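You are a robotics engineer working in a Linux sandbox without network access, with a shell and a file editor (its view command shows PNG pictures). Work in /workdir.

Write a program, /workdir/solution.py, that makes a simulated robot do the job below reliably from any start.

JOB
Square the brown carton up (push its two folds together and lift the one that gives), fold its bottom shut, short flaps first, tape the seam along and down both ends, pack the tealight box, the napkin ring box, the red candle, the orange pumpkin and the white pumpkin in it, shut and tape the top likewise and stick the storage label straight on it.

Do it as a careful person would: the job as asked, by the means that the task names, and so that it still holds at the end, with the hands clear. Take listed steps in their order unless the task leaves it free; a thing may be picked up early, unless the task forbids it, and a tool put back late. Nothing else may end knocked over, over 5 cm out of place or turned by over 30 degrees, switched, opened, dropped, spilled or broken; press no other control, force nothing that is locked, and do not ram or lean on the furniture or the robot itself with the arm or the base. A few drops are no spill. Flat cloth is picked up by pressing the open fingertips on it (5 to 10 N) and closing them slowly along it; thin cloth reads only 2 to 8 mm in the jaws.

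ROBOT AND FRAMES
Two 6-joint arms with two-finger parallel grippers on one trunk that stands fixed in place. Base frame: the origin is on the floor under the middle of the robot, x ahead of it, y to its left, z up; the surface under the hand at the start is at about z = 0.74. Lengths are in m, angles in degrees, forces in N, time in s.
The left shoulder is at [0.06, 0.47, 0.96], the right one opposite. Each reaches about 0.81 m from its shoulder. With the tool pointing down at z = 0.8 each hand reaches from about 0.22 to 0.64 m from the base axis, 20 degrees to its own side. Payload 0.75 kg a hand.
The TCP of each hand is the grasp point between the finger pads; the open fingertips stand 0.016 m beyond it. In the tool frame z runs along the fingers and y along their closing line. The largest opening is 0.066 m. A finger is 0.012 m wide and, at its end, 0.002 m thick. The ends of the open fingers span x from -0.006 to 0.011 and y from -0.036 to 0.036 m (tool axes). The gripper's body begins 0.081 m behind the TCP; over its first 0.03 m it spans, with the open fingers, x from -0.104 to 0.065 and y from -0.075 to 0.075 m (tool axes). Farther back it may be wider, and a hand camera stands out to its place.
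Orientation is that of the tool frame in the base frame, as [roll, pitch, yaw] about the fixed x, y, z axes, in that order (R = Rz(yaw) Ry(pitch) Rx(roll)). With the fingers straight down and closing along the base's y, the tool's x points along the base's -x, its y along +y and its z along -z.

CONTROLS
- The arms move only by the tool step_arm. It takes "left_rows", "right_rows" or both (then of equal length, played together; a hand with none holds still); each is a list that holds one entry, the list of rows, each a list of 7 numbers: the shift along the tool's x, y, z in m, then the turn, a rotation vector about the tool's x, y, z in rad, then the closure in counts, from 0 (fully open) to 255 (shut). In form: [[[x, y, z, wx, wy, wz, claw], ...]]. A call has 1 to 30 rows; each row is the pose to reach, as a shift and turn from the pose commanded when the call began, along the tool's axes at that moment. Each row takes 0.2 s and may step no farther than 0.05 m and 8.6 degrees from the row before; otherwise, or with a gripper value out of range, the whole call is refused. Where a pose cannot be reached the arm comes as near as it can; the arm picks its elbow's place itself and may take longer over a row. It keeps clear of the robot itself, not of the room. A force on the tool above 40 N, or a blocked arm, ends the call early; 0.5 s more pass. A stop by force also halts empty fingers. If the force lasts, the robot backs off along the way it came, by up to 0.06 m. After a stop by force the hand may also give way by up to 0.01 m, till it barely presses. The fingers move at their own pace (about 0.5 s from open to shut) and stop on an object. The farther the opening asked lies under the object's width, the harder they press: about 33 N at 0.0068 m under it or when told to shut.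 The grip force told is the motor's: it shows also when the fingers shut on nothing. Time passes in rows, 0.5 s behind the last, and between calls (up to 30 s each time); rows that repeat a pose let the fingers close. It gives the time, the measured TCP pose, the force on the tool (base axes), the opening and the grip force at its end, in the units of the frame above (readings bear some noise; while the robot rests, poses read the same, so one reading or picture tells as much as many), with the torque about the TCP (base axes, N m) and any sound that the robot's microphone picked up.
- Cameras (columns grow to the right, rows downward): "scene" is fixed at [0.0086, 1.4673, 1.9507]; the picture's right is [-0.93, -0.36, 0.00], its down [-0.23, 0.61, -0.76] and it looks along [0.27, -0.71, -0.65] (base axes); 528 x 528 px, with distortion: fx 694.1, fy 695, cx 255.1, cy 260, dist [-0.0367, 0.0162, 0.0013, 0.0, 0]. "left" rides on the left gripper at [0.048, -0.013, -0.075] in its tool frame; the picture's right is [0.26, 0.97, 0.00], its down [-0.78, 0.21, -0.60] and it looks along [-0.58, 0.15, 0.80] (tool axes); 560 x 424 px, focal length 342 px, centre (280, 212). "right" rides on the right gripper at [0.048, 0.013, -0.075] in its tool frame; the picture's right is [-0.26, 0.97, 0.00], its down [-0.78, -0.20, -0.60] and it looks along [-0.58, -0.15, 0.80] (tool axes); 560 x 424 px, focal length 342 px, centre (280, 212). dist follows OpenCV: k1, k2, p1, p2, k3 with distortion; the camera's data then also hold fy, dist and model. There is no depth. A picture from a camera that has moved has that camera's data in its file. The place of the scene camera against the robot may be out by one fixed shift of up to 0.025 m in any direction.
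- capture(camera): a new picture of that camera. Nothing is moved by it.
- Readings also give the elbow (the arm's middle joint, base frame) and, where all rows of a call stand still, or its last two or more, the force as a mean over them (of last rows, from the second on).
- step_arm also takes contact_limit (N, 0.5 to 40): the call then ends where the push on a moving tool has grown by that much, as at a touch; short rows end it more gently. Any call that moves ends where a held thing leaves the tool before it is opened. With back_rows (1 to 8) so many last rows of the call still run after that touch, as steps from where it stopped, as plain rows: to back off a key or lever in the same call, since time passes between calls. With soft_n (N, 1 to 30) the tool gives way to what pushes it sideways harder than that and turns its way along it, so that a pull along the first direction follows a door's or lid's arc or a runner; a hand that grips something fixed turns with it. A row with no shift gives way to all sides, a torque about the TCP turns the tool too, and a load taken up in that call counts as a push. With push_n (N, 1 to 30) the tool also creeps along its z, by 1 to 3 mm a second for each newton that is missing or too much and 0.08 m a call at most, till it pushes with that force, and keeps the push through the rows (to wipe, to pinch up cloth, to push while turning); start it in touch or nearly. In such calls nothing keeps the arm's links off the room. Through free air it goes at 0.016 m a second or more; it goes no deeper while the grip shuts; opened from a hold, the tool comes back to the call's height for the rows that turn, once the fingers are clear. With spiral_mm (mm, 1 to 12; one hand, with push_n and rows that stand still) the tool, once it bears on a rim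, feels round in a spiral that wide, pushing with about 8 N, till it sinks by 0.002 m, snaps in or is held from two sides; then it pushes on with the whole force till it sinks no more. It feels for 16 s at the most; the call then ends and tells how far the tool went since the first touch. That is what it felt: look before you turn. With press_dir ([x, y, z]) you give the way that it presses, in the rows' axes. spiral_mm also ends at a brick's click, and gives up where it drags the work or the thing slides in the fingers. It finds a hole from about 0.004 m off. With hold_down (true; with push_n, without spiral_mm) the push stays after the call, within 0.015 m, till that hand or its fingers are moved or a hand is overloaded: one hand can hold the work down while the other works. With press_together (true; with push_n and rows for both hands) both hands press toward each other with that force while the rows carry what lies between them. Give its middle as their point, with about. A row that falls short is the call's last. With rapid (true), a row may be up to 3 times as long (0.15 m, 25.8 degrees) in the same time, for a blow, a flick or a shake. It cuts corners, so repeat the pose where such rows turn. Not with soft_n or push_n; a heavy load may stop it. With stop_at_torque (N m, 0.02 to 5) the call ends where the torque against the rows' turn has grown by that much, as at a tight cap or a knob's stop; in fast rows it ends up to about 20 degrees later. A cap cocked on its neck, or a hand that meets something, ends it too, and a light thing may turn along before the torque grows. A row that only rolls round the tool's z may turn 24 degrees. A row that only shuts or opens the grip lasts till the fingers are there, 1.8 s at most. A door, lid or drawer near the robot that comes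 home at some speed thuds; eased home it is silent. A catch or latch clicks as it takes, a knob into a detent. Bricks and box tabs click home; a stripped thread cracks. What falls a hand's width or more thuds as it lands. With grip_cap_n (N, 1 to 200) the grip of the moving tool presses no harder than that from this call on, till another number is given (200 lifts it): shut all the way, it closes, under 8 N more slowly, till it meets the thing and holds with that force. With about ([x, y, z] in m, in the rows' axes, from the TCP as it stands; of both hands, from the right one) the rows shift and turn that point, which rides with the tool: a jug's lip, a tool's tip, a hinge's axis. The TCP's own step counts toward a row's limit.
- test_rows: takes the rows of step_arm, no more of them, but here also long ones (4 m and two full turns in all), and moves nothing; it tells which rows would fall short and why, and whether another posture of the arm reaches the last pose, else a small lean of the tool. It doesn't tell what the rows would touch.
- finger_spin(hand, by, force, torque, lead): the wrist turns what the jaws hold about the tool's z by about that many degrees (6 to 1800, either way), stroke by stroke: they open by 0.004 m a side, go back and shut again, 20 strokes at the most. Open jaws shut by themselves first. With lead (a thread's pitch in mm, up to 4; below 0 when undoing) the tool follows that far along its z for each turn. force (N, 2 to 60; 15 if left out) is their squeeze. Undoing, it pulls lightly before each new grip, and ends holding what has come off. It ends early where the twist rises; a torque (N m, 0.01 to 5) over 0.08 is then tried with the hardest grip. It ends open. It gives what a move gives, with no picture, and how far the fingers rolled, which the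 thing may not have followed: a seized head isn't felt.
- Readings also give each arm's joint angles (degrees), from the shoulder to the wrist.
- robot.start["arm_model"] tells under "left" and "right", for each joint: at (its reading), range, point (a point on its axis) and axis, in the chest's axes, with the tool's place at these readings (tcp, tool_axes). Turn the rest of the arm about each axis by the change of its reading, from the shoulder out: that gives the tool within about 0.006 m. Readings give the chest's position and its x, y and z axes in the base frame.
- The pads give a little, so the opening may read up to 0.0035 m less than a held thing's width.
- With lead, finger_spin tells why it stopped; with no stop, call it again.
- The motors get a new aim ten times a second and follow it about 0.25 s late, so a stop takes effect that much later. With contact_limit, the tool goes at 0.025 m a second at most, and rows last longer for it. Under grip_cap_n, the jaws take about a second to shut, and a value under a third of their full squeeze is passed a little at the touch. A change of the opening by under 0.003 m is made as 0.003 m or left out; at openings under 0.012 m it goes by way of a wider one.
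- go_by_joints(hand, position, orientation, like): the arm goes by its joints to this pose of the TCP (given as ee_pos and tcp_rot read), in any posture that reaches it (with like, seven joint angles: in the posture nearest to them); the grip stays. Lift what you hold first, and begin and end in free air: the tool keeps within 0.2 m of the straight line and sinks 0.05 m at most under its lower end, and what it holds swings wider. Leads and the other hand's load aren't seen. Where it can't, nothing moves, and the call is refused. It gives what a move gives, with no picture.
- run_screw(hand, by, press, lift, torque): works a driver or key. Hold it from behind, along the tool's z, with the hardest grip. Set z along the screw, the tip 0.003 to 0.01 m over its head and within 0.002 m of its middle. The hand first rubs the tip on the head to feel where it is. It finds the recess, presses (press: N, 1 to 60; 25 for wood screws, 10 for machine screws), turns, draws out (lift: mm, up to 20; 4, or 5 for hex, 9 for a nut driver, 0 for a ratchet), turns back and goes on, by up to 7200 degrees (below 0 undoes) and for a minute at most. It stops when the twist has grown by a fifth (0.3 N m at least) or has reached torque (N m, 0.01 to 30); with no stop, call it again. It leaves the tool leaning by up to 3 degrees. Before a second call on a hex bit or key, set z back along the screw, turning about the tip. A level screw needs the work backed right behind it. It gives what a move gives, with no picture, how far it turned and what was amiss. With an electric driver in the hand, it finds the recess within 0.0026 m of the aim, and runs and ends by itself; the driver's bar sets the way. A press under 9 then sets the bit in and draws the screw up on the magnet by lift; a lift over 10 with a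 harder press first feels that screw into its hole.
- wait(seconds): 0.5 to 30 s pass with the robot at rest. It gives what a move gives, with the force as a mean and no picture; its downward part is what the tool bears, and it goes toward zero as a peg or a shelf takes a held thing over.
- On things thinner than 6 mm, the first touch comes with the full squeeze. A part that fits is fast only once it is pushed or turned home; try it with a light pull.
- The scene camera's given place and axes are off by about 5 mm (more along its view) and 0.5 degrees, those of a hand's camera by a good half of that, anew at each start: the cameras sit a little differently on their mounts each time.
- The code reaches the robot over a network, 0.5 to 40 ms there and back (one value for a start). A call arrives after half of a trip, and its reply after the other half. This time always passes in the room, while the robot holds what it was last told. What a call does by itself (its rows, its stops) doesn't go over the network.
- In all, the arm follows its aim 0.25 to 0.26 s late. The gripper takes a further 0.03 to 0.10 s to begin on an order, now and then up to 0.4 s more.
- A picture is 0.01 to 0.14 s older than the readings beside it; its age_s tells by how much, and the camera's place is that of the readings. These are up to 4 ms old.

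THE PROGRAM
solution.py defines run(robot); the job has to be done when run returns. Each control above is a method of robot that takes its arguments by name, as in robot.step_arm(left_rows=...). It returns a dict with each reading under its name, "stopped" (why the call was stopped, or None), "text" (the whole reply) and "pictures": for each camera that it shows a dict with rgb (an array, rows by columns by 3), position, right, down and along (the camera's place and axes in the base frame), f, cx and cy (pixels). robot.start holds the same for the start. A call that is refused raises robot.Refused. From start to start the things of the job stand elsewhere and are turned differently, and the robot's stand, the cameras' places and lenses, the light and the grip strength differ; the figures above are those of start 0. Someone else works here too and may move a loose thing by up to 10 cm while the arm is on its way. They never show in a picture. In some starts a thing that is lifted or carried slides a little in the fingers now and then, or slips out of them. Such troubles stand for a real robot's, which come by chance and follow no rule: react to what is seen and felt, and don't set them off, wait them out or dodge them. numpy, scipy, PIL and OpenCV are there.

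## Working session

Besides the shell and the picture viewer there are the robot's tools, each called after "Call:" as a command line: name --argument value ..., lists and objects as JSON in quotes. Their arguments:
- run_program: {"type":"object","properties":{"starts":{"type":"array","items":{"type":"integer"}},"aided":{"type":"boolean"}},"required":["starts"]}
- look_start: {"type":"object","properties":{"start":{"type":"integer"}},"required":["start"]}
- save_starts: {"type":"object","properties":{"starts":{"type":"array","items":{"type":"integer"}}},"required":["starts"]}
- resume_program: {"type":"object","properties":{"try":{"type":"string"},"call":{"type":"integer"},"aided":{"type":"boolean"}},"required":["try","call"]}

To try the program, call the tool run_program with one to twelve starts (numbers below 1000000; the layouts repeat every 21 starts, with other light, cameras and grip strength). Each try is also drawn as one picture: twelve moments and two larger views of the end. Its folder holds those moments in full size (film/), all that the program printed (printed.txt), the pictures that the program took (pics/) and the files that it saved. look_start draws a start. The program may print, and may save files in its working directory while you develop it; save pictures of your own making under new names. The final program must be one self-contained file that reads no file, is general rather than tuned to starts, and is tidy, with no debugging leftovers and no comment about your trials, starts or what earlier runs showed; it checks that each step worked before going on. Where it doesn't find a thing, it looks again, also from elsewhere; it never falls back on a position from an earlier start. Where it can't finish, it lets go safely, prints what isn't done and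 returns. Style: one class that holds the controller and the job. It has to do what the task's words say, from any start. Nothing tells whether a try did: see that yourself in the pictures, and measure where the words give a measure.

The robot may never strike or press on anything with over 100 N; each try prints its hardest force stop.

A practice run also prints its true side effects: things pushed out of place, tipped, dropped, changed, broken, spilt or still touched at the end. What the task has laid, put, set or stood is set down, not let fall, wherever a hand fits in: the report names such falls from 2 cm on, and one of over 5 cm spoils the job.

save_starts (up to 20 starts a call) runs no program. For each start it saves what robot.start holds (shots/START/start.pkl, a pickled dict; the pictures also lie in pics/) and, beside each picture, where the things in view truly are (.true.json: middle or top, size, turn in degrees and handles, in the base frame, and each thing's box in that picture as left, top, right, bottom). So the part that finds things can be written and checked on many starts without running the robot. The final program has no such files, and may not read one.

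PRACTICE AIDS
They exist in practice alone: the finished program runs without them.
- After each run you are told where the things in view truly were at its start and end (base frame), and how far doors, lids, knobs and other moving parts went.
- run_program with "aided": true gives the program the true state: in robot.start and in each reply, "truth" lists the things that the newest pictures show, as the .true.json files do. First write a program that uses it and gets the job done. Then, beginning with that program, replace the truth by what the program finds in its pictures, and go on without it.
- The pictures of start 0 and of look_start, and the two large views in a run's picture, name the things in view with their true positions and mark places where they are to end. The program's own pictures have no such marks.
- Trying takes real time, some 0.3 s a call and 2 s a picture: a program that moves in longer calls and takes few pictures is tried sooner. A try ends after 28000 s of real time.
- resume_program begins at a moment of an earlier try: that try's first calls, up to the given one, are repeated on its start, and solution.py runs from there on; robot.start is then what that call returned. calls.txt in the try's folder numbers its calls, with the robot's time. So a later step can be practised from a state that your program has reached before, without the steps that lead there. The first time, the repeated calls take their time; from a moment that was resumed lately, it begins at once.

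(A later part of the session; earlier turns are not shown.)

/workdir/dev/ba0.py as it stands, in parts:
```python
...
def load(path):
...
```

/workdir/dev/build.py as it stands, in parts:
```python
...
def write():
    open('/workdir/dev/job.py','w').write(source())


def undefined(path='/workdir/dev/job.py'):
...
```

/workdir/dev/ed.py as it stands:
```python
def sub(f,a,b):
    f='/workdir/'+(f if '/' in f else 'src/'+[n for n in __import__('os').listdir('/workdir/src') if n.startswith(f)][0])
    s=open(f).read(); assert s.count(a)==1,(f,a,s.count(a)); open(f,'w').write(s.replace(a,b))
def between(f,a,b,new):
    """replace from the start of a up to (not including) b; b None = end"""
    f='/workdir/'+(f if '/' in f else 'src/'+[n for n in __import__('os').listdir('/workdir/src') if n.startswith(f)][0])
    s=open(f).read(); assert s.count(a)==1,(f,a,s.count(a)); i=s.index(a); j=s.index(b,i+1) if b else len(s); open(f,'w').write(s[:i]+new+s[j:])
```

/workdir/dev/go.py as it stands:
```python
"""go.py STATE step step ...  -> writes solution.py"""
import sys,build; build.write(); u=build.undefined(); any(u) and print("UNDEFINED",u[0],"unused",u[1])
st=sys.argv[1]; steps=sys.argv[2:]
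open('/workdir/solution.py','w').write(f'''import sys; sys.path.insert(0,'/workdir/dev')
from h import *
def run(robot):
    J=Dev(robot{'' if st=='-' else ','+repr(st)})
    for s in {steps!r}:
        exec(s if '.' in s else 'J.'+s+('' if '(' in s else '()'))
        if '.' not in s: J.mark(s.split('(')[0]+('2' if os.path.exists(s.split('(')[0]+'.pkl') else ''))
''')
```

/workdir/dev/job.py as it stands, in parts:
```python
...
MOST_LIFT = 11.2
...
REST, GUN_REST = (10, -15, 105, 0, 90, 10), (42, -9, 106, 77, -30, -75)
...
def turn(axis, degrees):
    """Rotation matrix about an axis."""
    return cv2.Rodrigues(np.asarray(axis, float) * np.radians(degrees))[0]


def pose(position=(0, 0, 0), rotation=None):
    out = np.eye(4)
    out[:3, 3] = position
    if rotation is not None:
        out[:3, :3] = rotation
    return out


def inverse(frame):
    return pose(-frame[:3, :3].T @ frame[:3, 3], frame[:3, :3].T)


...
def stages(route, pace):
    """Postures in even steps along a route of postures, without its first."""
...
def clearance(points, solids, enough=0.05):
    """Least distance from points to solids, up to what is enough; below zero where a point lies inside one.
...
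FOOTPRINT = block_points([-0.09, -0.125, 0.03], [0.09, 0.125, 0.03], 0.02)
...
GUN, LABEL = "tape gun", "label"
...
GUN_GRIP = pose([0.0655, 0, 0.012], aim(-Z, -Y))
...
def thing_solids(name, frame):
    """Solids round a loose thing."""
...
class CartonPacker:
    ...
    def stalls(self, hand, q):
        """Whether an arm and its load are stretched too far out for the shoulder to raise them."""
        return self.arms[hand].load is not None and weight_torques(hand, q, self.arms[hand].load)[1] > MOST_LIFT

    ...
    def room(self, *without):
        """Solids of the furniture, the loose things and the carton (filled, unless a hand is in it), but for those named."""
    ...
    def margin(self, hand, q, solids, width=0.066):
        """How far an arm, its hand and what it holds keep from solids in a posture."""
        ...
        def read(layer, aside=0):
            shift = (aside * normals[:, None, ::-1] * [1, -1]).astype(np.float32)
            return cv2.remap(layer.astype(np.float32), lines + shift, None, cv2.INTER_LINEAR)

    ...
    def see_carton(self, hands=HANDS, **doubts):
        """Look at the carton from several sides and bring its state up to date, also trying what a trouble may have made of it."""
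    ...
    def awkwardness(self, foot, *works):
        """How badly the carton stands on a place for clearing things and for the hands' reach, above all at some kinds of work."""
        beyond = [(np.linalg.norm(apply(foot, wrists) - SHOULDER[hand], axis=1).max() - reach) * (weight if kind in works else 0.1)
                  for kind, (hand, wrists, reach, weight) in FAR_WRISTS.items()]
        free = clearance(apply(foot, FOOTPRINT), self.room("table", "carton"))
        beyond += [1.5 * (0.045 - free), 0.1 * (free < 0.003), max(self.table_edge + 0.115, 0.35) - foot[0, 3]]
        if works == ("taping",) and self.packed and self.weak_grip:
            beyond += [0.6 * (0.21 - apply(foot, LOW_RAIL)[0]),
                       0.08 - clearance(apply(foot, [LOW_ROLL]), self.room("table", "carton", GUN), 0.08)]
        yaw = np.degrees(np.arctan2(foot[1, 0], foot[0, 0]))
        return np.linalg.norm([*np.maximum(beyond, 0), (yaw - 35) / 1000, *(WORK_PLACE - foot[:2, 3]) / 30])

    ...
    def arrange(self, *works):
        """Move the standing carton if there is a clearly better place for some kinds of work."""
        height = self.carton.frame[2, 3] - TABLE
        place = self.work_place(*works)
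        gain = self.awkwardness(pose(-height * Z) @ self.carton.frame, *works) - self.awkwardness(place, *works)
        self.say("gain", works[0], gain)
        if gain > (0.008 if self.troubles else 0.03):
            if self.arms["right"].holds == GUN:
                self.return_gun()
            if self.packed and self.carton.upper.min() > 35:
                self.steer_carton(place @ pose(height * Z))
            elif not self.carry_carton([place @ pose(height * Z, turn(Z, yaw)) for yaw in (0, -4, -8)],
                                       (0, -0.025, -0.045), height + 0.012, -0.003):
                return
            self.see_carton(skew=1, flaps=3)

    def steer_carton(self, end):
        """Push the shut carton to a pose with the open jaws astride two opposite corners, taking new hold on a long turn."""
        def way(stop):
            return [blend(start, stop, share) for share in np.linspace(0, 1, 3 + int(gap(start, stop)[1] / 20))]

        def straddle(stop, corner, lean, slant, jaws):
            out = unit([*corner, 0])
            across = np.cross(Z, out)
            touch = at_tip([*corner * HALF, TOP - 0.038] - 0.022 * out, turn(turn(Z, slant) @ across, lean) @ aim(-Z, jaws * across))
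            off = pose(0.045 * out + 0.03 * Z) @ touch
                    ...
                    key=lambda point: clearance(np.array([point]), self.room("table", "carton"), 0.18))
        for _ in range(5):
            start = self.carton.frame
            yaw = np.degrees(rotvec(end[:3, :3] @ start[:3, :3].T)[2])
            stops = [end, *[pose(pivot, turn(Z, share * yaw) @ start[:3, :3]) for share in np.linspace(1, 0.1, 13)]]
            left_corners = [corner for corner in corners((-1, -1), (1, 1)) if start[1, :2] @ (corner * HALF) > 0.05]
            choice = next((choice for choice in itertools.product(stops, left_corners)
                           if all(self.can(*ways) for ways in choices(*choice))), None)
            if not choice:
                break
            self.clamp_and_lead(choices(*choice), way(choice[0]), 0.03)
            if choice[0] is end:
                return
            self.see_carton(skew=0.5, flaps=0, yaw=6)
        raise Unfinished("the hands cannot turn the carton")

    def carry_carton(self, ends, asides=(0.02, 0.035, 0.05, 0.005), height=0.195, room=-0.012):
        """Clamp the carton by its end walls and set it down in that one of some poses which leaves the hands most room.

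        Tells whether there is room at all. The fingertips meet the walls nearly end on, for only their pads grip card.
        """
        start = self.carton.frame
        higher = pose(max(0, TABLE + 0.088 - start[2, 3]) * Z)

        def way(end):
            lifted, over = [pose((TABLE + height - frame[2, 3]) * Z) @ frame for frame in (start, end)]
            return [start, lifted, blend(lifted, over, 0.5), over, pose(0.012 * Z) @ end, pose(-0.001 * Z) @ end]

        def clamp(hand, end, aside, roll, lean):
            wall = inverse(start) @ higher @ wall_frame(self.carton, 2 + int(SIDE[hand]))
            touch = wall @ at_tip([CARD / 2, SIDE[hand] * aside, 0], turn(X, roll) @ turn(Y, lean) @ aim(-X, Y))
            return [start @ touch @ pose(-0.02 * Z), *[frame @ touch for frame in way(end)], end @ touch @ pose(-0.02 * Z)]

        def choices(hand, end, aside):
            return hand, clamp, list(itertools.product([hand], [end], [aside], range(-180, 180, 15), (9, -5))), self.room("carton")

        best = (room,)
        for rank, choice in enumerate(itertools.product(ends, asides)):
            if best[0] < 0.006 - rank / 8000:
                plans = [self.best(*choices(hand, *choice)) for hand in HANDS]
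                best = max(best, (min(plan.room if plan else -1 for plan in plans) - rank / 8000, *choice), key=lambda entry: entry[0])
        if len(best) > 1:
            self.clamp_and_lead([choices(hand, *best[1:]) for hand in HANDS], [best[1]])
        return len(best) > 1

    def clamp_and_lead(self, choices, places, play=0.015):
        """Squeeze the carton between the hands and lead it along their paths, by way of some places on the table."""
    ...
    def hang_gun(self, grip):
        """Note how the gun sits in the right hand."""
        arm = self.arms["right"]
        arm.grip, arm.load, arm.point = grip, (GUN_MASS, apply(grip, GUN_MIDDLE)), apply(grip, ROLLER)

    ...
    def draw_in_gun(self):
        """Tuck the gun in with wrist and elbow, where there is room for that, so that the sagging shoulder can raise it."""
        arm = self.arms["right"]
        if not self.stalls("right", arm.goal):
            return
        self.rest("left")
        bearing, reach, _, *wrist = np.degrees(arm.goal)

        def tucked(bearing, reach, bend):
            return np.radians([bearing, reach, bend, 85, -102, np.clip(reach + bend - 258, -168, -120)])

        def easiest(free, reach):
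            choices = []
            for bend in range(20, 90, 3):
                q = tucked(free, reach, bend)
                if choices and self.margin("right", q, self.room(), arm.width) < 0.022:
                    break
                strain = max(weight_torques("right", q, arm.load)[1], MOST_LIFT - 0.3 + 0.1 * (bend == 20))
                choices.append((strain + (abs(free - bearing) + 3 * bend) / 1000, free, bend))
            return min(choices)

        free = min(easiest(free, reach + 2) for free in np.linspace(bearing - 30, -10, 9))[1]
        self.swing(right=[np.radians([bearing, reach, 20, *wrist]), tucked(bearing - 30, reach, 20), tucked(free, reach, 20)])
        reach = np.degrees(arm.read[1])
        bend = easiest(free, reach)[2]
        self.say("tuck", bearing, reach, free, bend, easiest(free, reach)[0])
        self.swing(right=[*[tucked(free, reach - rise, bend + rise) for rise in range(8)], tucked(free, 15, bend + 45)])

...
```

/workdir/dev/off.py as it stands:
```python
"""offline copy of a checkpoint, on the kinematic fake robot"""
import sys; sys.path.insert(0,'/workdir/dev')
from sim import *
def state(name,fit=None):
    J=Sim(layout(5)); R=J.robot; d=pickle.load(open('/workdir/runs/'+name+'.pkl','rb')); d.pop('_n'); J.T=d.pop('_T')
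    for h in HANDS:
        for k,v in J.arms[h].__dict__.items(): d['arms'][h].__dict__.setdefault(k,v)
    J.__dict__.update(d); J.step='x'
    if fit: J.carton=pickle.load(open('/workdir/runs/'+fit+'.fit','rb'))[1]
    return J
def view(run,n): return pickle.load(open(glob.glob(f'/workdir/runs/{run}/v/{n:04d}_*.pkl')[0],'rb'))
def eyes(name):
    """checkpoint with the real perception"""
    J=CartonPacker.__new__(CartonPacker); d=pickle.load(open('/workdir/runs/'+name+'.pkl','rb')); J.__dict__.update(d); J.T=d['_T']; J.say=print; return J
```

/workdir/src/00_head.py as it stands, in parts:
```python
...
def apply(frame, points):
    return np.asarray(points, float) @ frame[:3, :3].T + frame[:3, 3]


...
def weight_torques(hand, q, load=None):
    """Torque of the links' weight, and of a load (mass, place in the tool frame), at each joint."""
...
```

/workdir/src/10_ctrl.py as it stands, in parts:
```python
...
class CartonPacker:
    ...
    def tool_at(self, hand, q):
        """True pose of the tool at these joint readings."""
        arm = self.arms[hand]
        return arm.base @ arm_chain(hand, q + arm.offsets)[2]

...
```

```bash
cd /workdir/dev; cat > x_k.py <<'E'
"""margins along the tuck swings of logged runs"""
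from off import *
import re
def recs(run):
    f=open(f'/workdir/runs/{run}/log.pk','rb'); out={}
    while True:
        try: r=pickle.load(f); out[r['right'][0]]=r
        except EOFError: return out
def tucks(run):
    R=recs(run); L=open(f'/workdir/runs/{run}/log.txt').read().split('\n'); top=False
    for l in L:
        top|='MARK fold_long_flaps2' in l
        m=re.match(r'\[(\d+) \d+s\] off .*C\((-?\d+) (-?\d+) (\d+) y(-?\d+)',l)
        if not m: continue
        n,x,y,z,yaw=map(int,m.groups()); yaw=(yaw+90)
        J=state(f'{run}/fold_long_flaps'+'2'*top); c=np.array([x,y,0])/1e3+.085*turn(Z,yaw)@X; yaw=(yaw+50)%180-50
        if top: c=np.array([x,y,0])/1e3-.085*turn(Z,int(m[5])+90)@X
        J.carton.frame=pose([c[0],c[1],J.carton.frame[2,3]],turn(Z,yaw)); J.carton.upper[:]=90
        a=J.arms['right']; J.gun_place=J.things.pop(GUN); a.holds=GUN; a.width=.022; J.hang_gun(inverse(GUN_GRIP)); a.goal=a.read=R[n]['right'][4]
        J.arms['left'].goal=np.radians(REST)
        yield J,n,top,c,yaw
if __name__=='__main__':
  for run in sys.argv[1:]:
    for J,n,top,c,yaw in tucks(run):
        a=J.arms['right']; bearing,reach,_,*wrist=np.degrees(a.goal)
        tucked=lambda b,r,d: np.radians([b,r,d,85,-102,np.clip(r+d-258,-168,-120)])
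        W=[a.goal,np.radians([bearing,reach,20,*wrist]),tucked(bearing-30,reach,20),tucked(10,reach,20)]
        ms=[[J.margin('right',q,J.room(),.022) for q in np.linspace(p,q,12)[1:]] for p,q in zip(W,W[1:])]
        print(run,n,'top' if top else 'bot',c[:2].round(2),yaw,np.degrees(a.goal).round().astype(int),'stalls' if J.stalls('right',a.goal) else '-',[int(1e3*min(m)) for m in ms])
E
python3 x_k.py 119_start{100,91,92,93,94,95,96,97,98,99} 114_start79 108_start58 2>&1 | cut -c1-150
```

```text
119_start100 411 bot [0.35 0.05] 42 [  96   68   28   85  -55 -154] stalls [-2, -1, 20]
119_start91 331 bot [ 0.37 -0.05] 36 [  93   52   65   77  -61 -141] stalls [4, 50, 50]
119_start91 729 top [ 0.38 -0.03] 38 [  89   51   64   90  -48 -136] stalls [4, 50, 50]
119_start93 304 bot [ 0.37 -0.05] 37 [  94   55   55   98  -56 -166] stalls [7, 50, 50]
119_start93 752 top [ 0.46 -0.07] 33 [  83   63   51   92  -50 -156] stalls [3, 50, 50]
119_start94 352 bot [ 0.37 -0.05] 37 [  95   51   66   76  -63 -136] stalls [12, 50, 50]
119_start94 757 top [ 0.37 -0.04] 37 [  90   51   65   90  -50 -131] stalls [8, 50, 50]
119_start95 309 bot [ 0.38 -0.06] 37 [  92   52   60   92  -53 -164] stalls [4, 50, 50]
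119_start95 728 top [ 0.42 -0.12] 22 [  84   62   53   93  -57 -156] stalls [5, 50, 50]
119_start96 724 top [ 0.43 -0.11] 25 [  85   62   57   87  -57 -149] stalls [5, 50, 50]
119_start97 744 top [ 0.37 -0.04] 38 [  92   53   62   88  -55 -132] stalls [6, 50, 50]
119_start98 354 bot [ 0.38 -0.06] 35 [  93   52   65   78  -62 -140] stalls [5, 50, 50]
119_start98 800 top [ 0.38 -0.03] 39 [  89   50   66   92  -47 -136] stalls [6, 50, 50]
119_start99 304 bot [ 0.38 -0.05] 37 [  92   54   65   74  -56 -146] stalls [0, 50, 50]
119_start99 738 top [ 0.42 -0.11] 26 [  83   63   51   93  -52 -158] stalls [3, 50, 50]
114_start79 327 bot [0.34 0.02] 39 [  98   67   30   87  -62 -154] stalls [-1, -1, 31]
114_start79 852 top [0.34 0.02] 44 [  97   60   49   95  -53 -144] stalls [7, 50, 50]
108_start58 339 bot [0.35 0.02] 39 [  98   67   33   83  -60 -158] stalls [-1, 14, 23]
108_start58 795 top [0.34 0.02] 43 [  95   59   51   91  -52 -137] stalls [0, 50, 50]
```

```bash
cd /workdir/dev; grep -n -E "^(JOINT|LIMITS|RANGE|MOST_LIFT|GUN_REST|REST)" ../src/00_head.py; grep -n "def stalls" -A6 ../src/10_ctrl.py; grep -n "def in_range" -A4 ../src/00_head.py; grep -n "def stages" -A8 ../src/00_head.py; cat > _e.py <<'E'
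from x_k import *
for run in ('119_start100','114_start79','108_start58','119_start91'):
    for J,n,top,c,yaw in tucks(run):
        if top and run!='119_start91': continue
        a=J.arms['right']; bearing,reach,_,*wrist=np.degrees(a.goal); print(run,top)
        tucked=lambda b,r,d: np.radians([b,r,d,85,-102,np.clip(r+d-258,-168,-120)])
        for roll in (-30,-20,-10,0,10,20,30):
            d=np.radians([0,0,0,roll,0,0])
            W=[a.goal,np.radians([bearing,reach,20,*wrist])+d,tucked(bearing-30,reach,20)+d,tucked(10,reach,20)]
            ms=[[J.margin('right',q+np.radians([0,1.5,0,0,0,0])*(k>0),J.room(),.022) for q in np.linspace(p,q,12)[1:]] for k,(p,q) in enumerate(zip(W,W[1:]))]
            T=[J.tool_at('right',q) for q in W[:3]]
            print('  ',roll,[int(1e3*x) for x in ms[0][::2]],[int(1e3*min(m)) for m in ms[1:]],'roller z',[round(apply(t,a.point)[2],3).item() for t in T],'steep',[round(t[2,2],2).item() for t in T],'tq4',round(weight_torques('right',W[2],a.load)[3],2))
E
python3 _e.py
```

```text
23:JOINT_RANGE = np.radians([[-175, 175], [-104, 70], [2, 178], [-175, 175], [-105, 126], [-175, 175]])
30:MOST_LIFT = 11.2
66:REST, GUN_REST = (10, -15, 105, 0, 90, 10), (42, -9, 106, 77, -30, -75)
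289:    def stalls(self, hand, q):
290-        """Whether an arm and its load are stretched too far out for the shoulder to raise them."""
291-        return self.arms[hand].load is not None and weight_torques(hand, q, self.arms[hand].load)[1] > MOST_LIFT
292-
293-    def command(self, hand, q):
294-        """The pose to ask for so that the soft joints, with their sag and friction, arrive at q."""
295-        arm = self.arms[hand]
181:def in_range(q, margin=0.0):
182-    return bool((q > JOINT_RANGE[:, 0] + margin).all() and (q < JOINT_RANGE[:, 1] - margin).all())
183-
184-
185-def stages(route, pace):
185:def stages(route, pace):
186-    """Postures in even steps along a route of postures, without its first."""
187-    steps = []
188-    for start, end in zip(route, route[1:]):
189-        change = np.abs(end - start)
190-        count = max(change.sum() / 0.33, change @ [0.6, 0.6, 0.4, 0.15, 0.2, 0.0] / 0.08) / pace
191-        steps += list(np.linspace(start, end, int(count) + 2)[1:])
192-    return steps
193-
119_start100 False
   -30 [-2, 3, 33, 50, 50, 50] [16, 17] roller z [0.905, 1.09, 1.066] steep [0.02, 0.49, 0.55] tq4 1.35
   -20 [-3, -1, 14, 36, 50, 50] [18, 18] roller z [0.905, 1.042, 1.033] steep [0.02, 0.37, 0.4] tq4 1.49
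   -10 [-2, -1, 0, 10, 25, 39] [21, 21] roller z [0.905, 0.994, 1.0] steep [0.02, 0.24, 0.24] tq4 1.59
   0 [-2, -1, -1, -1, 1, 6] [-7, 5] roller z [0.905, 0.947, 0.967] steep [0.02, 0.1, 0.07] tq4 1.64
   10 [-1, -1, -1, 0, 4, 8] [-46, -1] roller z [0.905, 0.903, 0.936] steep [0.02, -0.04, -0.1] tq4 1.64
   20 [-1, -1, 0, 7, 14, 23] [-46, -16] roller z [0.905, 0.862, 0.908] steep [0.02, -0.18, -0.27] tq4 1.59
   30 [-1, -1, 5, 15, 4, -9] [-46, -30] roller z [0.905, 0.827, 0.883] steep [0.02, -0.32, -0.43] tq4 1.49
114_start79 False
   -30 [-1, 3, 28, 50, 50, 50] [27, 27] roller z [0.896, 1.087, 1.074] steep [-0.02, 0.5, 0.55] tq4 1.35
   -20 [-1, -1, 12, 33, 50, 50] [28, 29] roller z [0.896, 1.039, 1.041] steep [-0.02, 0.36, 0.4] tq4 1.49
   -10 [-1, -1, 2, 12, 25, 39] [22, 31] roller z [0.896, 0.991, 1.008] steep [-0.02, 0.22, 0.24] tq4 1.59
   0 [-1, -1, 0, 3, 8, 14] [-7, 15] roller z [0.896, 0.945, 0.975] steep [-0.02, 0.07, 0.07] tq4 1.64
   10 [-1, 0, 3, 8, 13, 19] [-46, -1] roller z [0.896, 0.902, 0.944] steep [-0.02, -0.08, -0.1] tq4 1.64
   20 [-1, 0, 7, 15, 25, 23] [-46, -9] roller z [0.896, 0.863, 0.916] steep [-0.02, -0.23, -0.27] tq4 1.59
   30 [-1, 2, 12, 9, 0, -5] [-46, -24] roller z [0.896, 0.829, 0.892] steep [-0.02, -0.37, -0.43] tq4 1.49
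108_start58 False
   -30 [-1, 14, 45, 50, 50, 50] [19, 19] roller z [0.905, 1.111, 1.068] steep [0.01, 0.54, 0.55] tq4 1.35
   -20 [-1, 6, 27, 50, 50, 50] [20, 20] roller z [0.905, 1.064, 1.036] steep [0.01, 0.41, 0.4] tq4 1.49
   -10 [-1, 0, 12, 27, 44, 50] [23, 23] roller z [0.905, 1.016, 1.002] steep [0.01, 0.28, 0.24] tq4 1.59
   0 [-1, -1, 2, 10, 18, 27] [0, 7] roller z [0.905, 0.968, 0.97] steep [0.01, 0.13, 0.07] tq4 1.64
   10 [-1, -1, 2, 7, 11, 16] [-31, -1] roller z [0.905, 0.923, 0.939] steep [0.01, -0.02, -0.1] tq4 1.64
   20 [-1, 0, 4, 11, 19, 28] [-46, -17] roller z [0.905, 0.88, 0.911] steep [0.01, -0.17, -0.27] tq4 1.59
   30 [-1, 0, 7, 17, 13, 6] [-46, -32] roller z [0.905, 0.843, 0.886] steep [0.01, -0.31, -0.43] tq4 1.49
119_start91 False
   -30 [6, 50, 50, 50, 50, 50] [50, 50] roller z [0.895, 1.262, 1.172] steep [-0.01, 0.75, 0.5] tq4 1.28
   -20 [5, 45, 50, 50, 50, 50] [50, 50] roller z [0.895, 1.217, 1.141] steep [-0.01, 0.64, 0.36] tq4 1.42
   -10 [5, 37, 50, 50, 50, 50] [50, 50] roller z [0.895, 1.171, 1.11] steep [-0.01, 0.51, 0.21] tq4 1.51
   0 [4, 30, 50, 50, 50, 50] [50, 50] roller z [0.895, 1.126, 1.079] steep [-0.01, 0.38, 0.06] tq4 1.56
   10 [3, 25, 50, 50, 50, 50] [50, 50] roller z [0.895, 1.083, 1.05] steep [-0.01, 0.23, -0.11] tq4 1.56
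   20 [2, 21, 46, 50, 50, 50] [50, 50] roller z [0.895, 1.043, 1.024] steep [-0.01, 0.09, -0.27] tq4 1.51
   30 [1, 20, 42, 50, 50, 50] [17, 43] roller z [0.895, 1.008, 1.0] steep [-0.01, -0.05, -0.42] tq4 1.41
119_start91 True
   -30 [5, 50, 50, 50, 50, 50] [50, 50] roller z [0.815, 1.208, 1.173] steep [-0.26, 0.59, 0.5] tq4 1.28
   -20 [5, 50, 50, 50, 50, 50] [50, 50] roller z [0.815, 1.164, 1.143] steep [-0.26, 0.48, 0.36] tq4 1.41
   -10 [4, 47, 50, 50, 50, 50] [50, 50] roller z [0.815, 1.121, 1.112] steep [-0.26, 0.36, 0.21] tq4 1.51
   0 [4, 41, 50, 50, 50, 50] [50, 50] roller z [0.815, 1.081, 1.081] steep [-0.26, 0.24, 0.06] tq4 1.55
   10 [4, 37, 50, 50, 50, 50] [50, 50] roller z [0.815, 1.046, 1.052] steep [-0.26, 0.11, -0.11] tq4 1.55
   20 [5, 37, 50, 50, 50, 50] [50, 50] roller z [0.815, 1.015, 1.025] steep [-0.26, -0.01, -0.27] tq4 1.51
   30 [5, 38, 50, 50, 50, 50] [50, 50] roller z [0.815, 0.99, 1.002] steep [-0.26, -0.12, -0.42] tq4 1.41
```

```bash
cd /workdir/dev; sed -n 2193p job.py | cut -c1-100; for s in 96 97 93; do grep -B3 -m1 TROUBLE ../runs/119_start$s/log.txt | sed -E 's/[a-z]+=[-0-9.]+ //g' | cut -c1-330; done; python3 - <<'E'
import sys; sys.path.insert(0,'.')
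from x_k import *
for run,n0 in (('119_start96',728),('119_start97',312)):
    R=recs(run)
    for n in range(n0-4,n0+1):
        r=R[n]['right']; print(n,'read',np.degrees(r[3]).round(),'goal',np.degrees(r[4]).round())
E
grep -E "MARK|TROUBLE|rips" ../runs/119_start92/log.txt | sed -n 19,30p | cut -c1-150
```

```text
        self.swing(right=[np.radians([bearing, reach, 20, *wrist]), tucked(bearing - 30, reach, 20),
[723] !! step_arm None ["right hand out of reach, approached as far as the arm can: row 2 (row 2: the arm would meet the robot's body; short by 0.005 m and 0.0 degrees)"]
[724 1174s] off C(507 -71 797 y-65 t90)
[726] !! step_arm None ['right hand out of reach, approached as far as the arm can: row 8 (row 8: the arm is stretched; short by 0.021 m and 3.0 degrees)', 'heard: snap']
[728 1182s] TROUBLE 1 seal2 a move fell short: out of reach @ seal:2580 tape_seam:2130 draw_in_gun:2193 swing:645 play:585
[305 475s] 2.0 [ -5 143   8] true [ -6 138   9] sw [ 1 -1] w21.8 F3 q2 -0.8 rip
[308 479s] off 
[310] !! step_arm None ['right hand out of reach, approached as far as the arm can: row 17 (row 17: the arm is stretched; short by 0.016 m and 4.0 degrees)', 'heard: snap']
[312 488s] TROUBLE 1 seal a move fell short: out of reach @ seal:2580 tape_seam:2130 draw_in_gun:2193 swing:645 play:585
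[542 931s] short 20 C(451 19 797 y-52 t90) |l e0,2,-4 F-2.8,4.4,1 w64.2 |r e4,-5,1 F2.0,-2.1,2 w66.0
[543 932s] short 40 C(451 19 797 y-52 t90) |l e1,1,-3 F5.1,-9.0,-3 w63.9 |r e2,-2,1 F2.7,-2.1,5 w65.7
[544] !! step_arm None ["left hand out of reach, approached as far as the arm can: row 2 (row 2: the arm can't take that pose from this posture; short by 0.005 m and 5.0 degrees)"]
[546 935s] TROUBLE 1 fold_short_flaps2 a move fell short: out of reach @ fold_short_flaps:1736 move:634 play:585
724 read [  85.   62.   57.   86.  -57. -149.] goal [  85.   62.   57.   87.  -57. -149.]
725 read [  85.   62.   57.   87.  -57. -149.] goal [  85.   62.   57.   87.  -57. -149.]
726 read [  83.   65.   17.   88.  -58. -151.] goal [  15.   62.   20.   85. -102. -168.]
727 read [  83.   65.   17.   88.  -58. -151.] goal [  15.   62.   20.   85. -102. -168.]
728 read [  83.   65.   16.   88.  -58. -151.] goal [  83.   65.   17.   88.  -58. -151.]
308 read [  96.   52.   67.   71.  -64. -136.] goal [  96.   52.   67.   70.  -64. -136.]
309 read [  96.   52.   67.   71.  -64. -136.] goal [  96.   52.   67.   70.  -64. -136.]
310 read [  78.   55.   14.   79.  -85. -156.] goal [  36.   52.   20.   85. -102. -168.]
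311 read [  79.   55.   14.   79.  -85. -156.] goal [  36.   52.   20.   85. -102. -168.]
312 read [  79.   55.   14.   79.  -85. -156.] goal [  79.   55.   14.   79.  -85. -156.]
[740 1188s] rips [-100.]
[760 1208s] rips [-100.]
[760 1208s] TROUBLE 1 seal2 no tape comes off the roll @ seal:2580 tape_seam:2112 lay_tape:2238
[762 1209s] MARK trouble1
[842 1337s] rips [-100.  -99.  -75.  -56.  -34.  -20.]
[867 1363s] rips [-10.   3.  20.  44.  62.  80. 104.]
[885 1400s]  [-203 -205  385] true [-199 -210  377] sw [ 0 -2] w21.8 F9 q2 -2.3 ripsnap
[891 1435s]  [ -62 -437  -23] true [ -62 -440  -26] sw [1 0] w21.8 F6 q2 -0.9 ripsnap
[911 1464s] MARK seal2
[949 1525s] MARK lay_label
[969 1552s] MARK smooth_label
[972 1557s] MARK rest
```

```bash
cd /workdir/dev; cat > _e.py <<'E'
from ed import *
between('50','        bearing, reach, _, *wrist = np.degrees(arm.goal)','        reach = np.degrees(arm.read[1])','''        bearing, reach, _, roll, *wrist = np.degrees(arm.goal)

        def tucked(bearing, reach, bend, roll=85):
            return np.radians([bearing, reach, bend, roll, -102, np.clip(reach + bend - 258, -168, -120)])

        def over_carton(bend, most_roll, free=0, sag=0):
            return [np.radians([bearing + 2 * (most_roll < 85), reach + sag, bend, min(roll, most_roll), *wrist]),
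                    tucked(bearing - 30, reach + sag, bend, min(85, most_roll)), tucked(free, reach + sag, bend)]

        def headroom(choice):
            way = over_carton(*choice, sag=2)
            return min(0.04, *[self.margin("right", q, self.room(), arm.width) for q in (way[0], *stages(way, 1))])

        def easiest(free, reach):
            choices = []
            for bend in range(least, 90, 3):
                q = tucked(free, reach, bend)
                if choices and self.margin("right", q, self.room(), arm.width) < 0.022:
                    break
                strain = max(weight_torques("right", q, arm.load)[1], MOST_LIFT - 0.3 + 0.1 * (bend == least))
                choices.append((strain + (abs(free - bearing) + 3 * bend) / 1000, free, bend))
            return min(choices)

        least, most_roll = max([(30, 180), (25, 180), (20, 180), (20, 75), (20, 65)], key=headroom)
        free = min(easiest(free, reach + 2) for free in np.linspace(bearing - 30, -10, 9))[1]
        self.swing(right=over_carton(least, most_roll, free))
''')
sub('50','self.say("tuck", bearing, reach, free, bend,','self.say("tuck", least, most_roll, bearing, reach, free, bend,')
sub('40','''        free = clearance(apply(foot, FOOTPRINT), self.room("table", "carton"))
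''','''        kept_free = thing_solids(GUN, self.gun_place) if self.gun_out else []
        free = clearance(apply(foot, FOOTPRINT), self.room("table", "carton") + kept_free)
''')
between('40','            if self.packed and self.carton.upper.min() > 35:','            self.see_carton(skew=1, flaps=3)','''            ends, shut = [place @ pose(height * Z, turn(Z, yaw)) for yaw in (0, -4, -8)], self.carton.upper.min() > 35
            if (shut and self.packed) or not self.carry_carton(ends, (0, -0.025, -0.045), height + 0.012, -0.003):
                if not (shut and (self.packed or self.troubles)):
                    return
                self.steer_carton(ends[0])
''')
sub('40','"""Push the shut carton to a pose with the open jaws astride two opposite corners, taking new hold on a long turn."""','"""Push the shut carton toward a pose with the open jaws astride two opposite corners, taking new hold on a long turn."""')
between('40','''            if not choice:
                break
            self.clamp_and_lead(choices(*choice)''','    def carry_carton','''            if choice:
                self.clamp_and_lead(choices(*choice), way(choice[0]), 0.03)
            if not choice or choice[0] is end:
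                return
            self.see_carton(skew=0.5, flaps=0, yaw=6)

''')
E
python3 _e.py; python3 -c "import build; build.write(); print(build.undefined())"; cat > _e.py <<'E'
from x_k import *
for run in ['119_start%d'%s for s in (100,91,93,95,96,97,99)]+['114_start79','108_start58']:
    for J,n,top,c,yaw in tucks(run):
        a=J.arms['right']; out=[]; q0=np.degrees(a.goal).round().astype(int)
        J.rest=lambda *h: None
        def swing(right):
            W=[a.goal,*right]; out.append([int(1e3*min(J.margin('right',q+np.radians([0,2,0,0,0,0])*(k>0 and len(W)<5),J.room(),.022) for q in np.linspace(p,q,12)[1:])) for k,(p,q) in enumerate(zip(W,W[1:]))])
            a.goal=right[-1]; a.read=a.goal+np.radians([0,2,0,0,0,0])
        J.swing=swing; J.say=lambda *x: out.append([round(float(v),1) for v in x[1:]])
        J.draw_in_gun(); print(run,'top' if top else 'bot',q0,out[0],out[1],min(out[2]))
E
python3 _e.py
```

```text
([], [])
119_start100 bot [  96   68   28   85  -55 -154] [-1, 16, 16] [20.0, 75.0, 96.4, 69.7, 9.1, 56.0, 11.4] 33
119_start91 bot [  93   52   65   77  -61 -141] [1, 50, 50] [30.0, 180.0, 92.7, 53.7, 26.3, 63.0, 11.2] 50
119_start91 top [  89   51   64   90  -48 -136] [1, 50, 50] [30.0, 180.0, 89.0, 53.5, 59.0, 63.0, 11.1] 43
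119_start93 bot [  94   55   55   98  -56 -166] [5, 44, 50] [30.0, 180.0, 93.8, 56.5, 26.9, 63.0, 11.2] 50
119_start93 top [  83   63   51   92  -50 -156] [1, 42, 50] [30.0, 180.0, 83.3, 64.8, -10.0, 63.0, 11.2] 38
119_start95 bot [  92   52   60   92  -53 -164] [2, 50, 50] [30.0, 180.0, 92.5, 54.5, 26.2, 63.0, 11.2] 50
119_start95 top [  84   62   53   93  -57 -156] [2, 48, 50] [30.0, 180.0, 83.6, 63.5, -2.0, 63.0, 11.2] 50
119_start96 top [  85   62   57   87  -57 -149] [1, 50, 50] [30.0, 180.0, 85.4, 63.6, -10.0, 63.0, 11.2] 50
119_start97 top [  92   53   62   88  -55 -132] [2, 50, 50] [30.0, 180.0, 92.1, 54.7, 62.1, 63.0, 11.1] 24
119_start99 bot [  92   54   65   74  -56 -146] [-1, 50, 50] [30.0, 180.0, 92.1, 55.6, 26.1, 63.0, 11.2] 50
119_start99 top [  83   63   51   93  -52 -158] [2, 50, 50] [25.0, 180.0, 83.4, 64.9, -2.1, 64.0, 11.2] 48
114_start79 bot [  98   67   30   87  -62 -154] [-1, 26, 26] [20.0, 75.0, 97.9, 68.6, 9.5, 59.0, 11.3] 31
114_start79 top [  97   60   49   95  -53 -144] [6, 50, 50] [25.0, 180.0, 96.7, 61.8, 38.0, 64.0, 11.2] 30
108_start58 bot [  98   67   33   83  -60 -158] [-1, 18, 18] [20.0, 75.0, 97.7, 69.4, 9.4, 59.0, 11.2] 24
108_start58 top [  95   59   51   91  -52 -137] [-1, 42, 50] [30.0, 180.0, 94.9, 61.0, 36.8, 66.0, 11.2] 34
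```

```bash
cd /workdir/dev; cat > _e.py <<'E'
from ed import *
sub('50','(20, 180), (20, 75), (20, 65)]','(20, 180), (20, 68)]')
E
python3 _e.py; python3 go.py 119_start100/fold_long_flaps 'J.go_on(1)'
```

```text
(no output)
```

Call:
resume_program --try "119_start100" --call 278 --aided true

```text
start 100: the program ran to its end; ended at 758 s after 158 calls; force stops 0; side effects: none; picture: runs/120_start100/film.png
truly, at the start (base frame, m): brown carton middle [0.334, 0.22, 0.742], turned -90.0 degrees; tealight box middle [0.561, -0.015, 0.758], turned -138.0 degrees; brown carton inside top [0.285, 0.22, 0.828], turned -90.0 degrees; napkin ring box middle [0.564, 0.512, 0.76], turned 162.0 degrees; red candle middle [0.63, 0.305, 0.761], turned 127.0 degrees; orange pumpkin middle [0.373, 0.469, 0.762], turned -108.0 degrees; white pumpkin middle [0.543, 0.411, 0.762], turned 179.0 degrees; storage label middle [0.665, -0.175, 0.815], turned -82.0 degrees; brown carton back wall middle [0.335, 0.05, 0.752], turned to 178.0 degrees (shut 90.0, open 0.0); brown carton back bottom flap middle [0.236, 0.05, 0.752], turned to 0.0 degrees (shut 90.0, open 0.0); brown carton back top flap middle [0.434, 0.051, 0.752], turned to 0.0 degrees (shut 90.0, open 0.0); brown carton front bottom flap middle [0.236, 0.22, 0.742], turned to 0.0 degrees (shut 90.0, open 0.0); brown carton left wall middle [0.334, 0.255, 0.749], turned to 2.0 degrees (shut 90.0, open 0.0); brown carton left bottom flap middle [0.239, 0.255, 0.749], turned to 0.0 degrees (shut 90.0, open 0.0); red tape gun middle [0.407, -0.166, 0.769], turned 2.0 degrees; brown carton front top flap middle [0.433, 0.221, 0.742], turned to 0.0 degrees (shut 90.0, open 0.0)
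truly, at the end (base frame, m): brown carton middle [0.284, 0.0, 0.881], turned -48.0 degrees; tealight box middle [0.551, 0.205, 0.758], turned 143.0 degrees; brown carton inside top [0.349, 0.058, 0.931], turned -48.0 degrees; napkin ring box middle [0.564, 0.512, 0.76], turned 162.0 degrees; red candle middle [0.63, 0.305, 0.761], turned 127.0 degrees; orange pumpkin middle [0.373, 0.469, 0.762], turned -108.0 degrees; white pumpkin middle [0.543, 0.411, 0.762], turned 179.0 degrees; storage label middle [0.665, -0.175, 0.815], turned -82.0 degrees; brown carton right bottom flap middle [0.403, -0.002, 0.933], turned to 90.0 degrees (shut 90.0, open 0.0); brown carton left bottom flap middle [0.297, 0.114, 0.933], turned to 90.0 degrees (shut 90.0, open 0.0); brown carton left wall middle [0.269, 0.147, 0.881], turned to 88.5 degrees (shut 90.0, open 0.0); brown carton right wall middle [0.432, -0.034, 0.881], turned to 88.5 degrees (shut 90.0, open 0.0); brown carton front bottom flap middle [0.316, 0.029, 0.937], turned to 90.2 degrees (shut 90.0, open 0.0); red tape gun middle [0.4, -0.167, 0.769], turned 2.0 degrees; brown carton back bottom flap middle [0.384, 0.084, 0.937], turned to 90.3 degrees (shut 90.0, open 0.0); brown carton left top flap middle [0.269, 0.147, 0.787], turned to -0.0 degrees (shut 90.0, open 0.0)
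truly, parts that move: brown carton back wall turns from 90 (shut) to 0 (open) degrees: 178 at the start, 46.2 to 178 on the way, 91.5 at the end; brown carton back bottom flap turns from 90 (shut) to 0 (open) degrees: 0 at the start, -1.3 to 90.3 on the way, 90.3 at the end; brown carton back top flap turns from 90 (shut) to 0 (open) degrees: 0 at the start, 0 to 5.4 on the way, 1.8 at the end; brown carton front bottom flap turns from 90 (shut) to 0 (open) degrees: 0 at the start, -0.4 to 90.3 on the way, 90.2 at the end; brown carton left wall turns from 90 (shut) to 0 (open) degrees: 2 at the start, 2 to 133.8 on the way, 88.5 at the end; brown carton left bottom flap turns from 90 (shut) to 0 (open) degrees: 0 at the start, 0 to 124.9 on the way, 90 at the end; brown carton front top flap turns from 90 (shut) to 0 (open) degrees: 0 at the start, -2.3 to 3 on the way, 0.5 at the end; brown carton left top flap turns from 90 (shut) to 0 (open) degrees: 0 at the start, 0 to 0 on the way, -0 at the end
resumed 278 495.4 495.4
The carton is packed, taped and labelled.
```

```bash
cd /workdir/dev; python3 go.py 119_start100/trouble2 'J.go_on(3)'
```

```text
(no output)
```

Call:
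resume_program --try "119_start100" --call 451 --aided true

```text
start 100: the program ran to its end; ended at 1484 s after 315 calls; force stops 0; side effects: none; picture: runs/121_start100/film.png
truly, at the start (base frame, m): brown carton middle [0.334, 0.22, 0.742], turned -90.0 degrees; tealight box middle [0.561, -0.015, 0.758], turned -138.0 degrees; brown carton inside top [0.285, 0.22, 0.828], turned -90.0 degrees; napkin ring box middle [0.564, 0.512, 0.76], turned 162.0 degrees; red candle middle [0.63, 0.305, 0.761], turned 127.0 degrees; orange pumpkin middle [0.373, 0.469, 0.762], turned -108.0 degrees; white pumpkin middle [0.543, 0.411, 0.762], turned 179.0 degrees; storage label middle [0.665, -0.175, 0.815], turned -82.0 degrees; brown carton back wall middle [0.335, 0.05, 0.752], turned to 178.0 degrees (shut 90.0, open 0.0); brown carton back bottom flap middle [0.236, 0.05, 0.752], turned to 0.0 degrees (shut 90.0, open 0.0); brown carton back top flap middle [0.434, 0.051, 0.752], turned to 0.0 degrees (shut 90.0, open 0.0); brown carton front bottom flap middle [0.236, 0.22, 0.742], turned to 0.0 degrees (shut 90.0, open 0.0); brown carton left wall middle [0.334, 0.255, 0.749], turned to 2.0 degrees (shut 90.0, open 0.0); brown carton left bottom flap middle [0.239, 0.255, 0.749], turned to 0.0 degrees (shut 90.0, open 0.0); red tape gun middle [0.407, -0.166, 0.769], turned 2.0 degrees; brown carton front top flap middle [0.433, 0.221, 0.742], turned to 0.0 degrees (shut 90.0, open 0.0)
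truly, at the end (base frame, m): brown carton middle [0.403, 0.078, 0.797], turned -46.0 degrees; tealight box middle [0.551, 0.205, 0.758], turned 143.0 degrees; napkin ring box middle [0.564, 0.512, 0.76], turned 162.0 degrees; red candle middle [0.63, 0.305, 0.761], turned 127.0 degrees; orange pumpkin middle [0.373, 0.469, 0.762], turned -108.0 degrees; white pumpkin middle [0.543, 0.411, 0.762], turned 179.0 degrees; storage label middle [0.665, -0.175, 0.815], turned -82.0 degrees; brown carton back top flap middle [0.28, -0.045, 0.896], turned to 0.3 degrees (shut 90.0, open 0.0); brown carton front top flap middle [0.403, 0.078, 0.896], turned to 0.0 degrees (shut 90.0, open 0.0); brown carton left top flap middle [0.257, 0.104, 0.892], turned to -0.1 degrees (shut 90.0, open 0.0); brown carton right top flap middle [0.426, -0.072, 0.892], turned to 0.0 degrees (shut 90.0, open 0.0); brown carton left wall middle [0.257, 0.104, 0.797], turned to 88.4 degrees (shut 90.0, open 0.0); brown carton back wall middle [0.28, -0.045, 0.797], turned to 91.6 degrees (shut 90.0, open 0.0); brown carton right wall middle [0.426, -0.072, 0.797], turned to 88.4 degrees (shut 90.0, open 0.0); red tape gun middle [0.402, -0.173, 0.769], turned 0.0 degrees; brown carton left bottom flap middle [0.288, 0.074, 0.746], turned to 89.9 degrees (shut 90.0, open 0.0)
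truly, parts that move: brown carton back wall turns from 90 (shut) to 0 (open) degrees: 178 at the start, 91.4 to 178 on the way, 91.6 at the end; brown carton back bottom flap turns from 90 (shut) to 0 (open) degrees: 0 at the start, 0 to 90.3 on the way, 90.2 at the end; brown carton back top flap turns from 90 (shut) to 0 (open) degrees: 0 at the start, -2.5 to 1.8 on the way, 0.3 at the end; brown carton front bottom flap turns from 90 (shut) to 0 (open) degrees: 0 at the start, 0 to 90.3 on the way, 90.2 at the end; brown carton left wall turns from 90 (shut) to 0 (open) degrees: 2 at the start, 2 to 88.6 on the way, 88.4 at the end; brown carton left bottom flap turns from 90 (shut) to 0 (open) degrees: 0 at the start, 0 to 90 on the way, 89.9 at the end; brown carton front top flap turns from 90 (shut) to 0 (open) degrees: 0 at the start, -0.4 to 1.8 on the way, 0 at the end; brown carton right bottom flap turns from 90 (shut) to 0 (open) degrees: 88.9 at the start, 88.5 to 90 on the way, 89.9 at the end
resumed 451 785.8 785.8
The carton is packed, taped and labelled.
```

```bash
cd /workdir; cp dev/final_117.py solution.py; for r in 120 121; do echo == $r; grep -E "MARK|TROUBLE|gain|work place|tuck|\] off|\]  .*C\(|right straddle|carry|!!|\] tape" runs/${r}_start100/log.txt | sed -E 's/[a-z]+=[-0-9.]+ //g' | cut -c1-130 | head -48; done
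```

```text
== 120
[278 495s] work place 0.35 0.05 50.0 0.0374 t
[278 495s] gain taping 0.0355
[284 513s] carry C(271 -29 882 y-54 t90) |l e1,1,-1 F-6.2,10.7,3 w65.8 |r e-1,1,0 F3.3,-4.3,0 w66.1
[285 514s] carry C(271 -29 892 y-54 t90) |l e0,1,-2 F-2.7,4.3,2 w65.8 |r e-2,1,-1 F3.5,-3.9,-1 w66.1
[286 515s] carry C(278 -16 893 y-51 t90) |l e2,2,-2 F1.9,-3.3,-2 w65.8 |r e-2,1,0 F3.8,-3.8,-0 w66.1
[287 516s] carry C(285 -3 893 y-49 t90) |l e2,2,-1 F3.5,-6.5,-1 w65.8 |r e-2,-1,-1 F3.7,-4.2,-2 w66.1
[288 516s] carry C(285 -2 893 y-49 t90) |l e2,2,-1 F1.9,-3.8,-0 w65.8 |r e-2,0,-1 F3.5,-4.3,-2 w66.1
[297 534s]  C(285 -4 881 y-48 t90)
[325 588s]  C(285 -4 881 y-48 t90)
[408 695s] off C(284 0 881 y-48 t90)
[410] !! step_arm None ['heard: snap']
[411 706s] tuck 20 68 95.9218 67.5 18.4707 62 11.1635
[429 750s]  C(284 0 881 y-48 t90)
[435 757s] tape   .   .   .  68  66  66  68  71  72  70  71  71  72  71   .   .   .   .
[435 757s] tape   .   .   .  53  48  42  35  26  15   7   0  -4  -6  -6  -5   .   .   .
[435 757s] tape   .   .   .  47  46  52  53  56  60  63  63  66  68  69  70  83  79  74
[435 757s] tape  54  54  57 -20 -19 -16 -13  -7  -3   2   6  11  15  19  29   .   .   .
[436 758s] MARK seal
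== 121
[451 786s] work place 0.35 0.05 50.0 0.0368 t
[451 786s] gain taping 0.1167
[481 849s]  C(427 -76 881 y-26 t90)
[481 849s] TROUBLE 3 seal the right hand has no reach for its roll @ seal:2588 tape_seam:2100 begin:871 plan:102 plan:865
[483 880s] MARK trouble3
[500 903s]  C(427 -76 881 y-26 t90)
[500 903s] work place 0.35 0.05 50.0 0.0372 t
[500 903s] gain taping 0.1186
[514 965s] plan right straddle [array([-1., -1.]), 25, 0, 1] 50
[519 973s] carry C(427 -78 882 y-26 t90) |l e0,-3,1 F-1.0,2.4,-4 w66.1 |r e-1,1,-5 F3.6,-3.9,-2 w66.1
[520 975s] carry C(363 -48 884 y-32 t90) |l e2,-4,1 F1.3,0.0,-9 w66.1 |r e1,0,-2 F2.7,-4.6,-9 w66.1
[535 995s]  C(294 -13 881 y-39 t90)
[568 1066s]  C(294 -13 881 y-39 t90)
[573 1092s] TROUBLE 4 seal the carton is not where it was @ seal:2588 tape_seam:2103 check_carton:1366
[575 1094s] MARK trouble4
[593 1125s]  C(294 -13 881 y-39 t90)
[593 1125s] work place 0.35 0.05 50.0 0.0372 t
[593 1125s] gain taping 0.0013
[612 1162s]  C(294 -13 881 y-39 t90)
[657 1236s] off C(290 -8 881 y-39 t90)
[658] !! step_arm None ['heard: snap']
[673 1266s]  C(290 -8 881 y-39 t90)
[679 1273s] tape   .   .   .   .  57  50  49  47  51  51  57  59  63  67  68   .   .   .
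[679 1273s] tape   .   .   .  45  43  41  46  49  52  43  24   7   0  -3  -1   .   .   .
[679 1273s] tape   .   .   .  44  47  47  49  53  55  57  59  60  61  62  58  78  80  81
[679 1273s] tape  54  53  48 -20 -17 -14 -10  -6  -2   2   6  12  17  23  33   .   .   .
[680 1274s] MARK seal
[686 1282s]  C(290 -8 881 y-39 t90)
[686 1282s] work place 0.36 0.055 36.0 0.0109 f
[686 1282s] gain folding 0.0691
[686 1282s] work place 0.34 0.015 44.0 0.048 pftl
[686 1282s] TROUBLE 5 lay_down the hands have no room to lay the carton down @ lay_down:1672
[688 1310s] MARK trouble5
[705 1339s]  C(290 -8 881 y-39 t90)
[705 1339s] work place 0.36 0.055 36.0 0.0109 f
[705 1339s] gain folding 0.0684
[706 1358s] plan right straddle [array([-1., -1.]), 25, 0, 1] 50
[712 1364s] carry C(291 -9 881 y-39 t90) |l e1,-1,0 F0.5,1.9,-11 w66.1 |r e0,3,1 F2.5,-3.4,-7 w66.1
[713 1366s] carry C(290 -1 881 y-46 t90) |l e-1,-1,0 F1.2,1.5,-6 w66.1 |r e0,3,1 F0.5,-5.4,-1 w66.1
[722 1377s]  C(290 9 881 y-53 t90)
[722 1377s] work place 0.34 0.015 44.0 0.048 pftl
[731 1424s] carry  |l e0,0,1 F-6.4,9.4,-0 w65.8 |r e-1,0,1 F2.9,-4.8,-0 w65.8
[732 1426s] carry  |l e-1,0,-1 F-5.0,7.2,-1 w65.8 |r e-2,0,-3 F3.4,-4.1,-2 w65.8
[733 1428s] carry  |l e1,1,0 F-2.8,5.9,1 w65.8 |r e-2,1,0 F0.6,-7.0,-2 w65.8
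[734 1430s] carry  |l e2,0,2 F1.1,2.3,1 w65.8 |r e0,1,-2 F0.7,-6.6,-3 w65.8
[735 1432s] carry  |l e0,0,0 F-0.6,4.1,-1 w65.8 |r e-1,1,-2 F0.3,-6.9,-2 w65.8
[739 1436s] MARK lay_down
[745 1448s]  C(301 80 742 y-73 t0)
```

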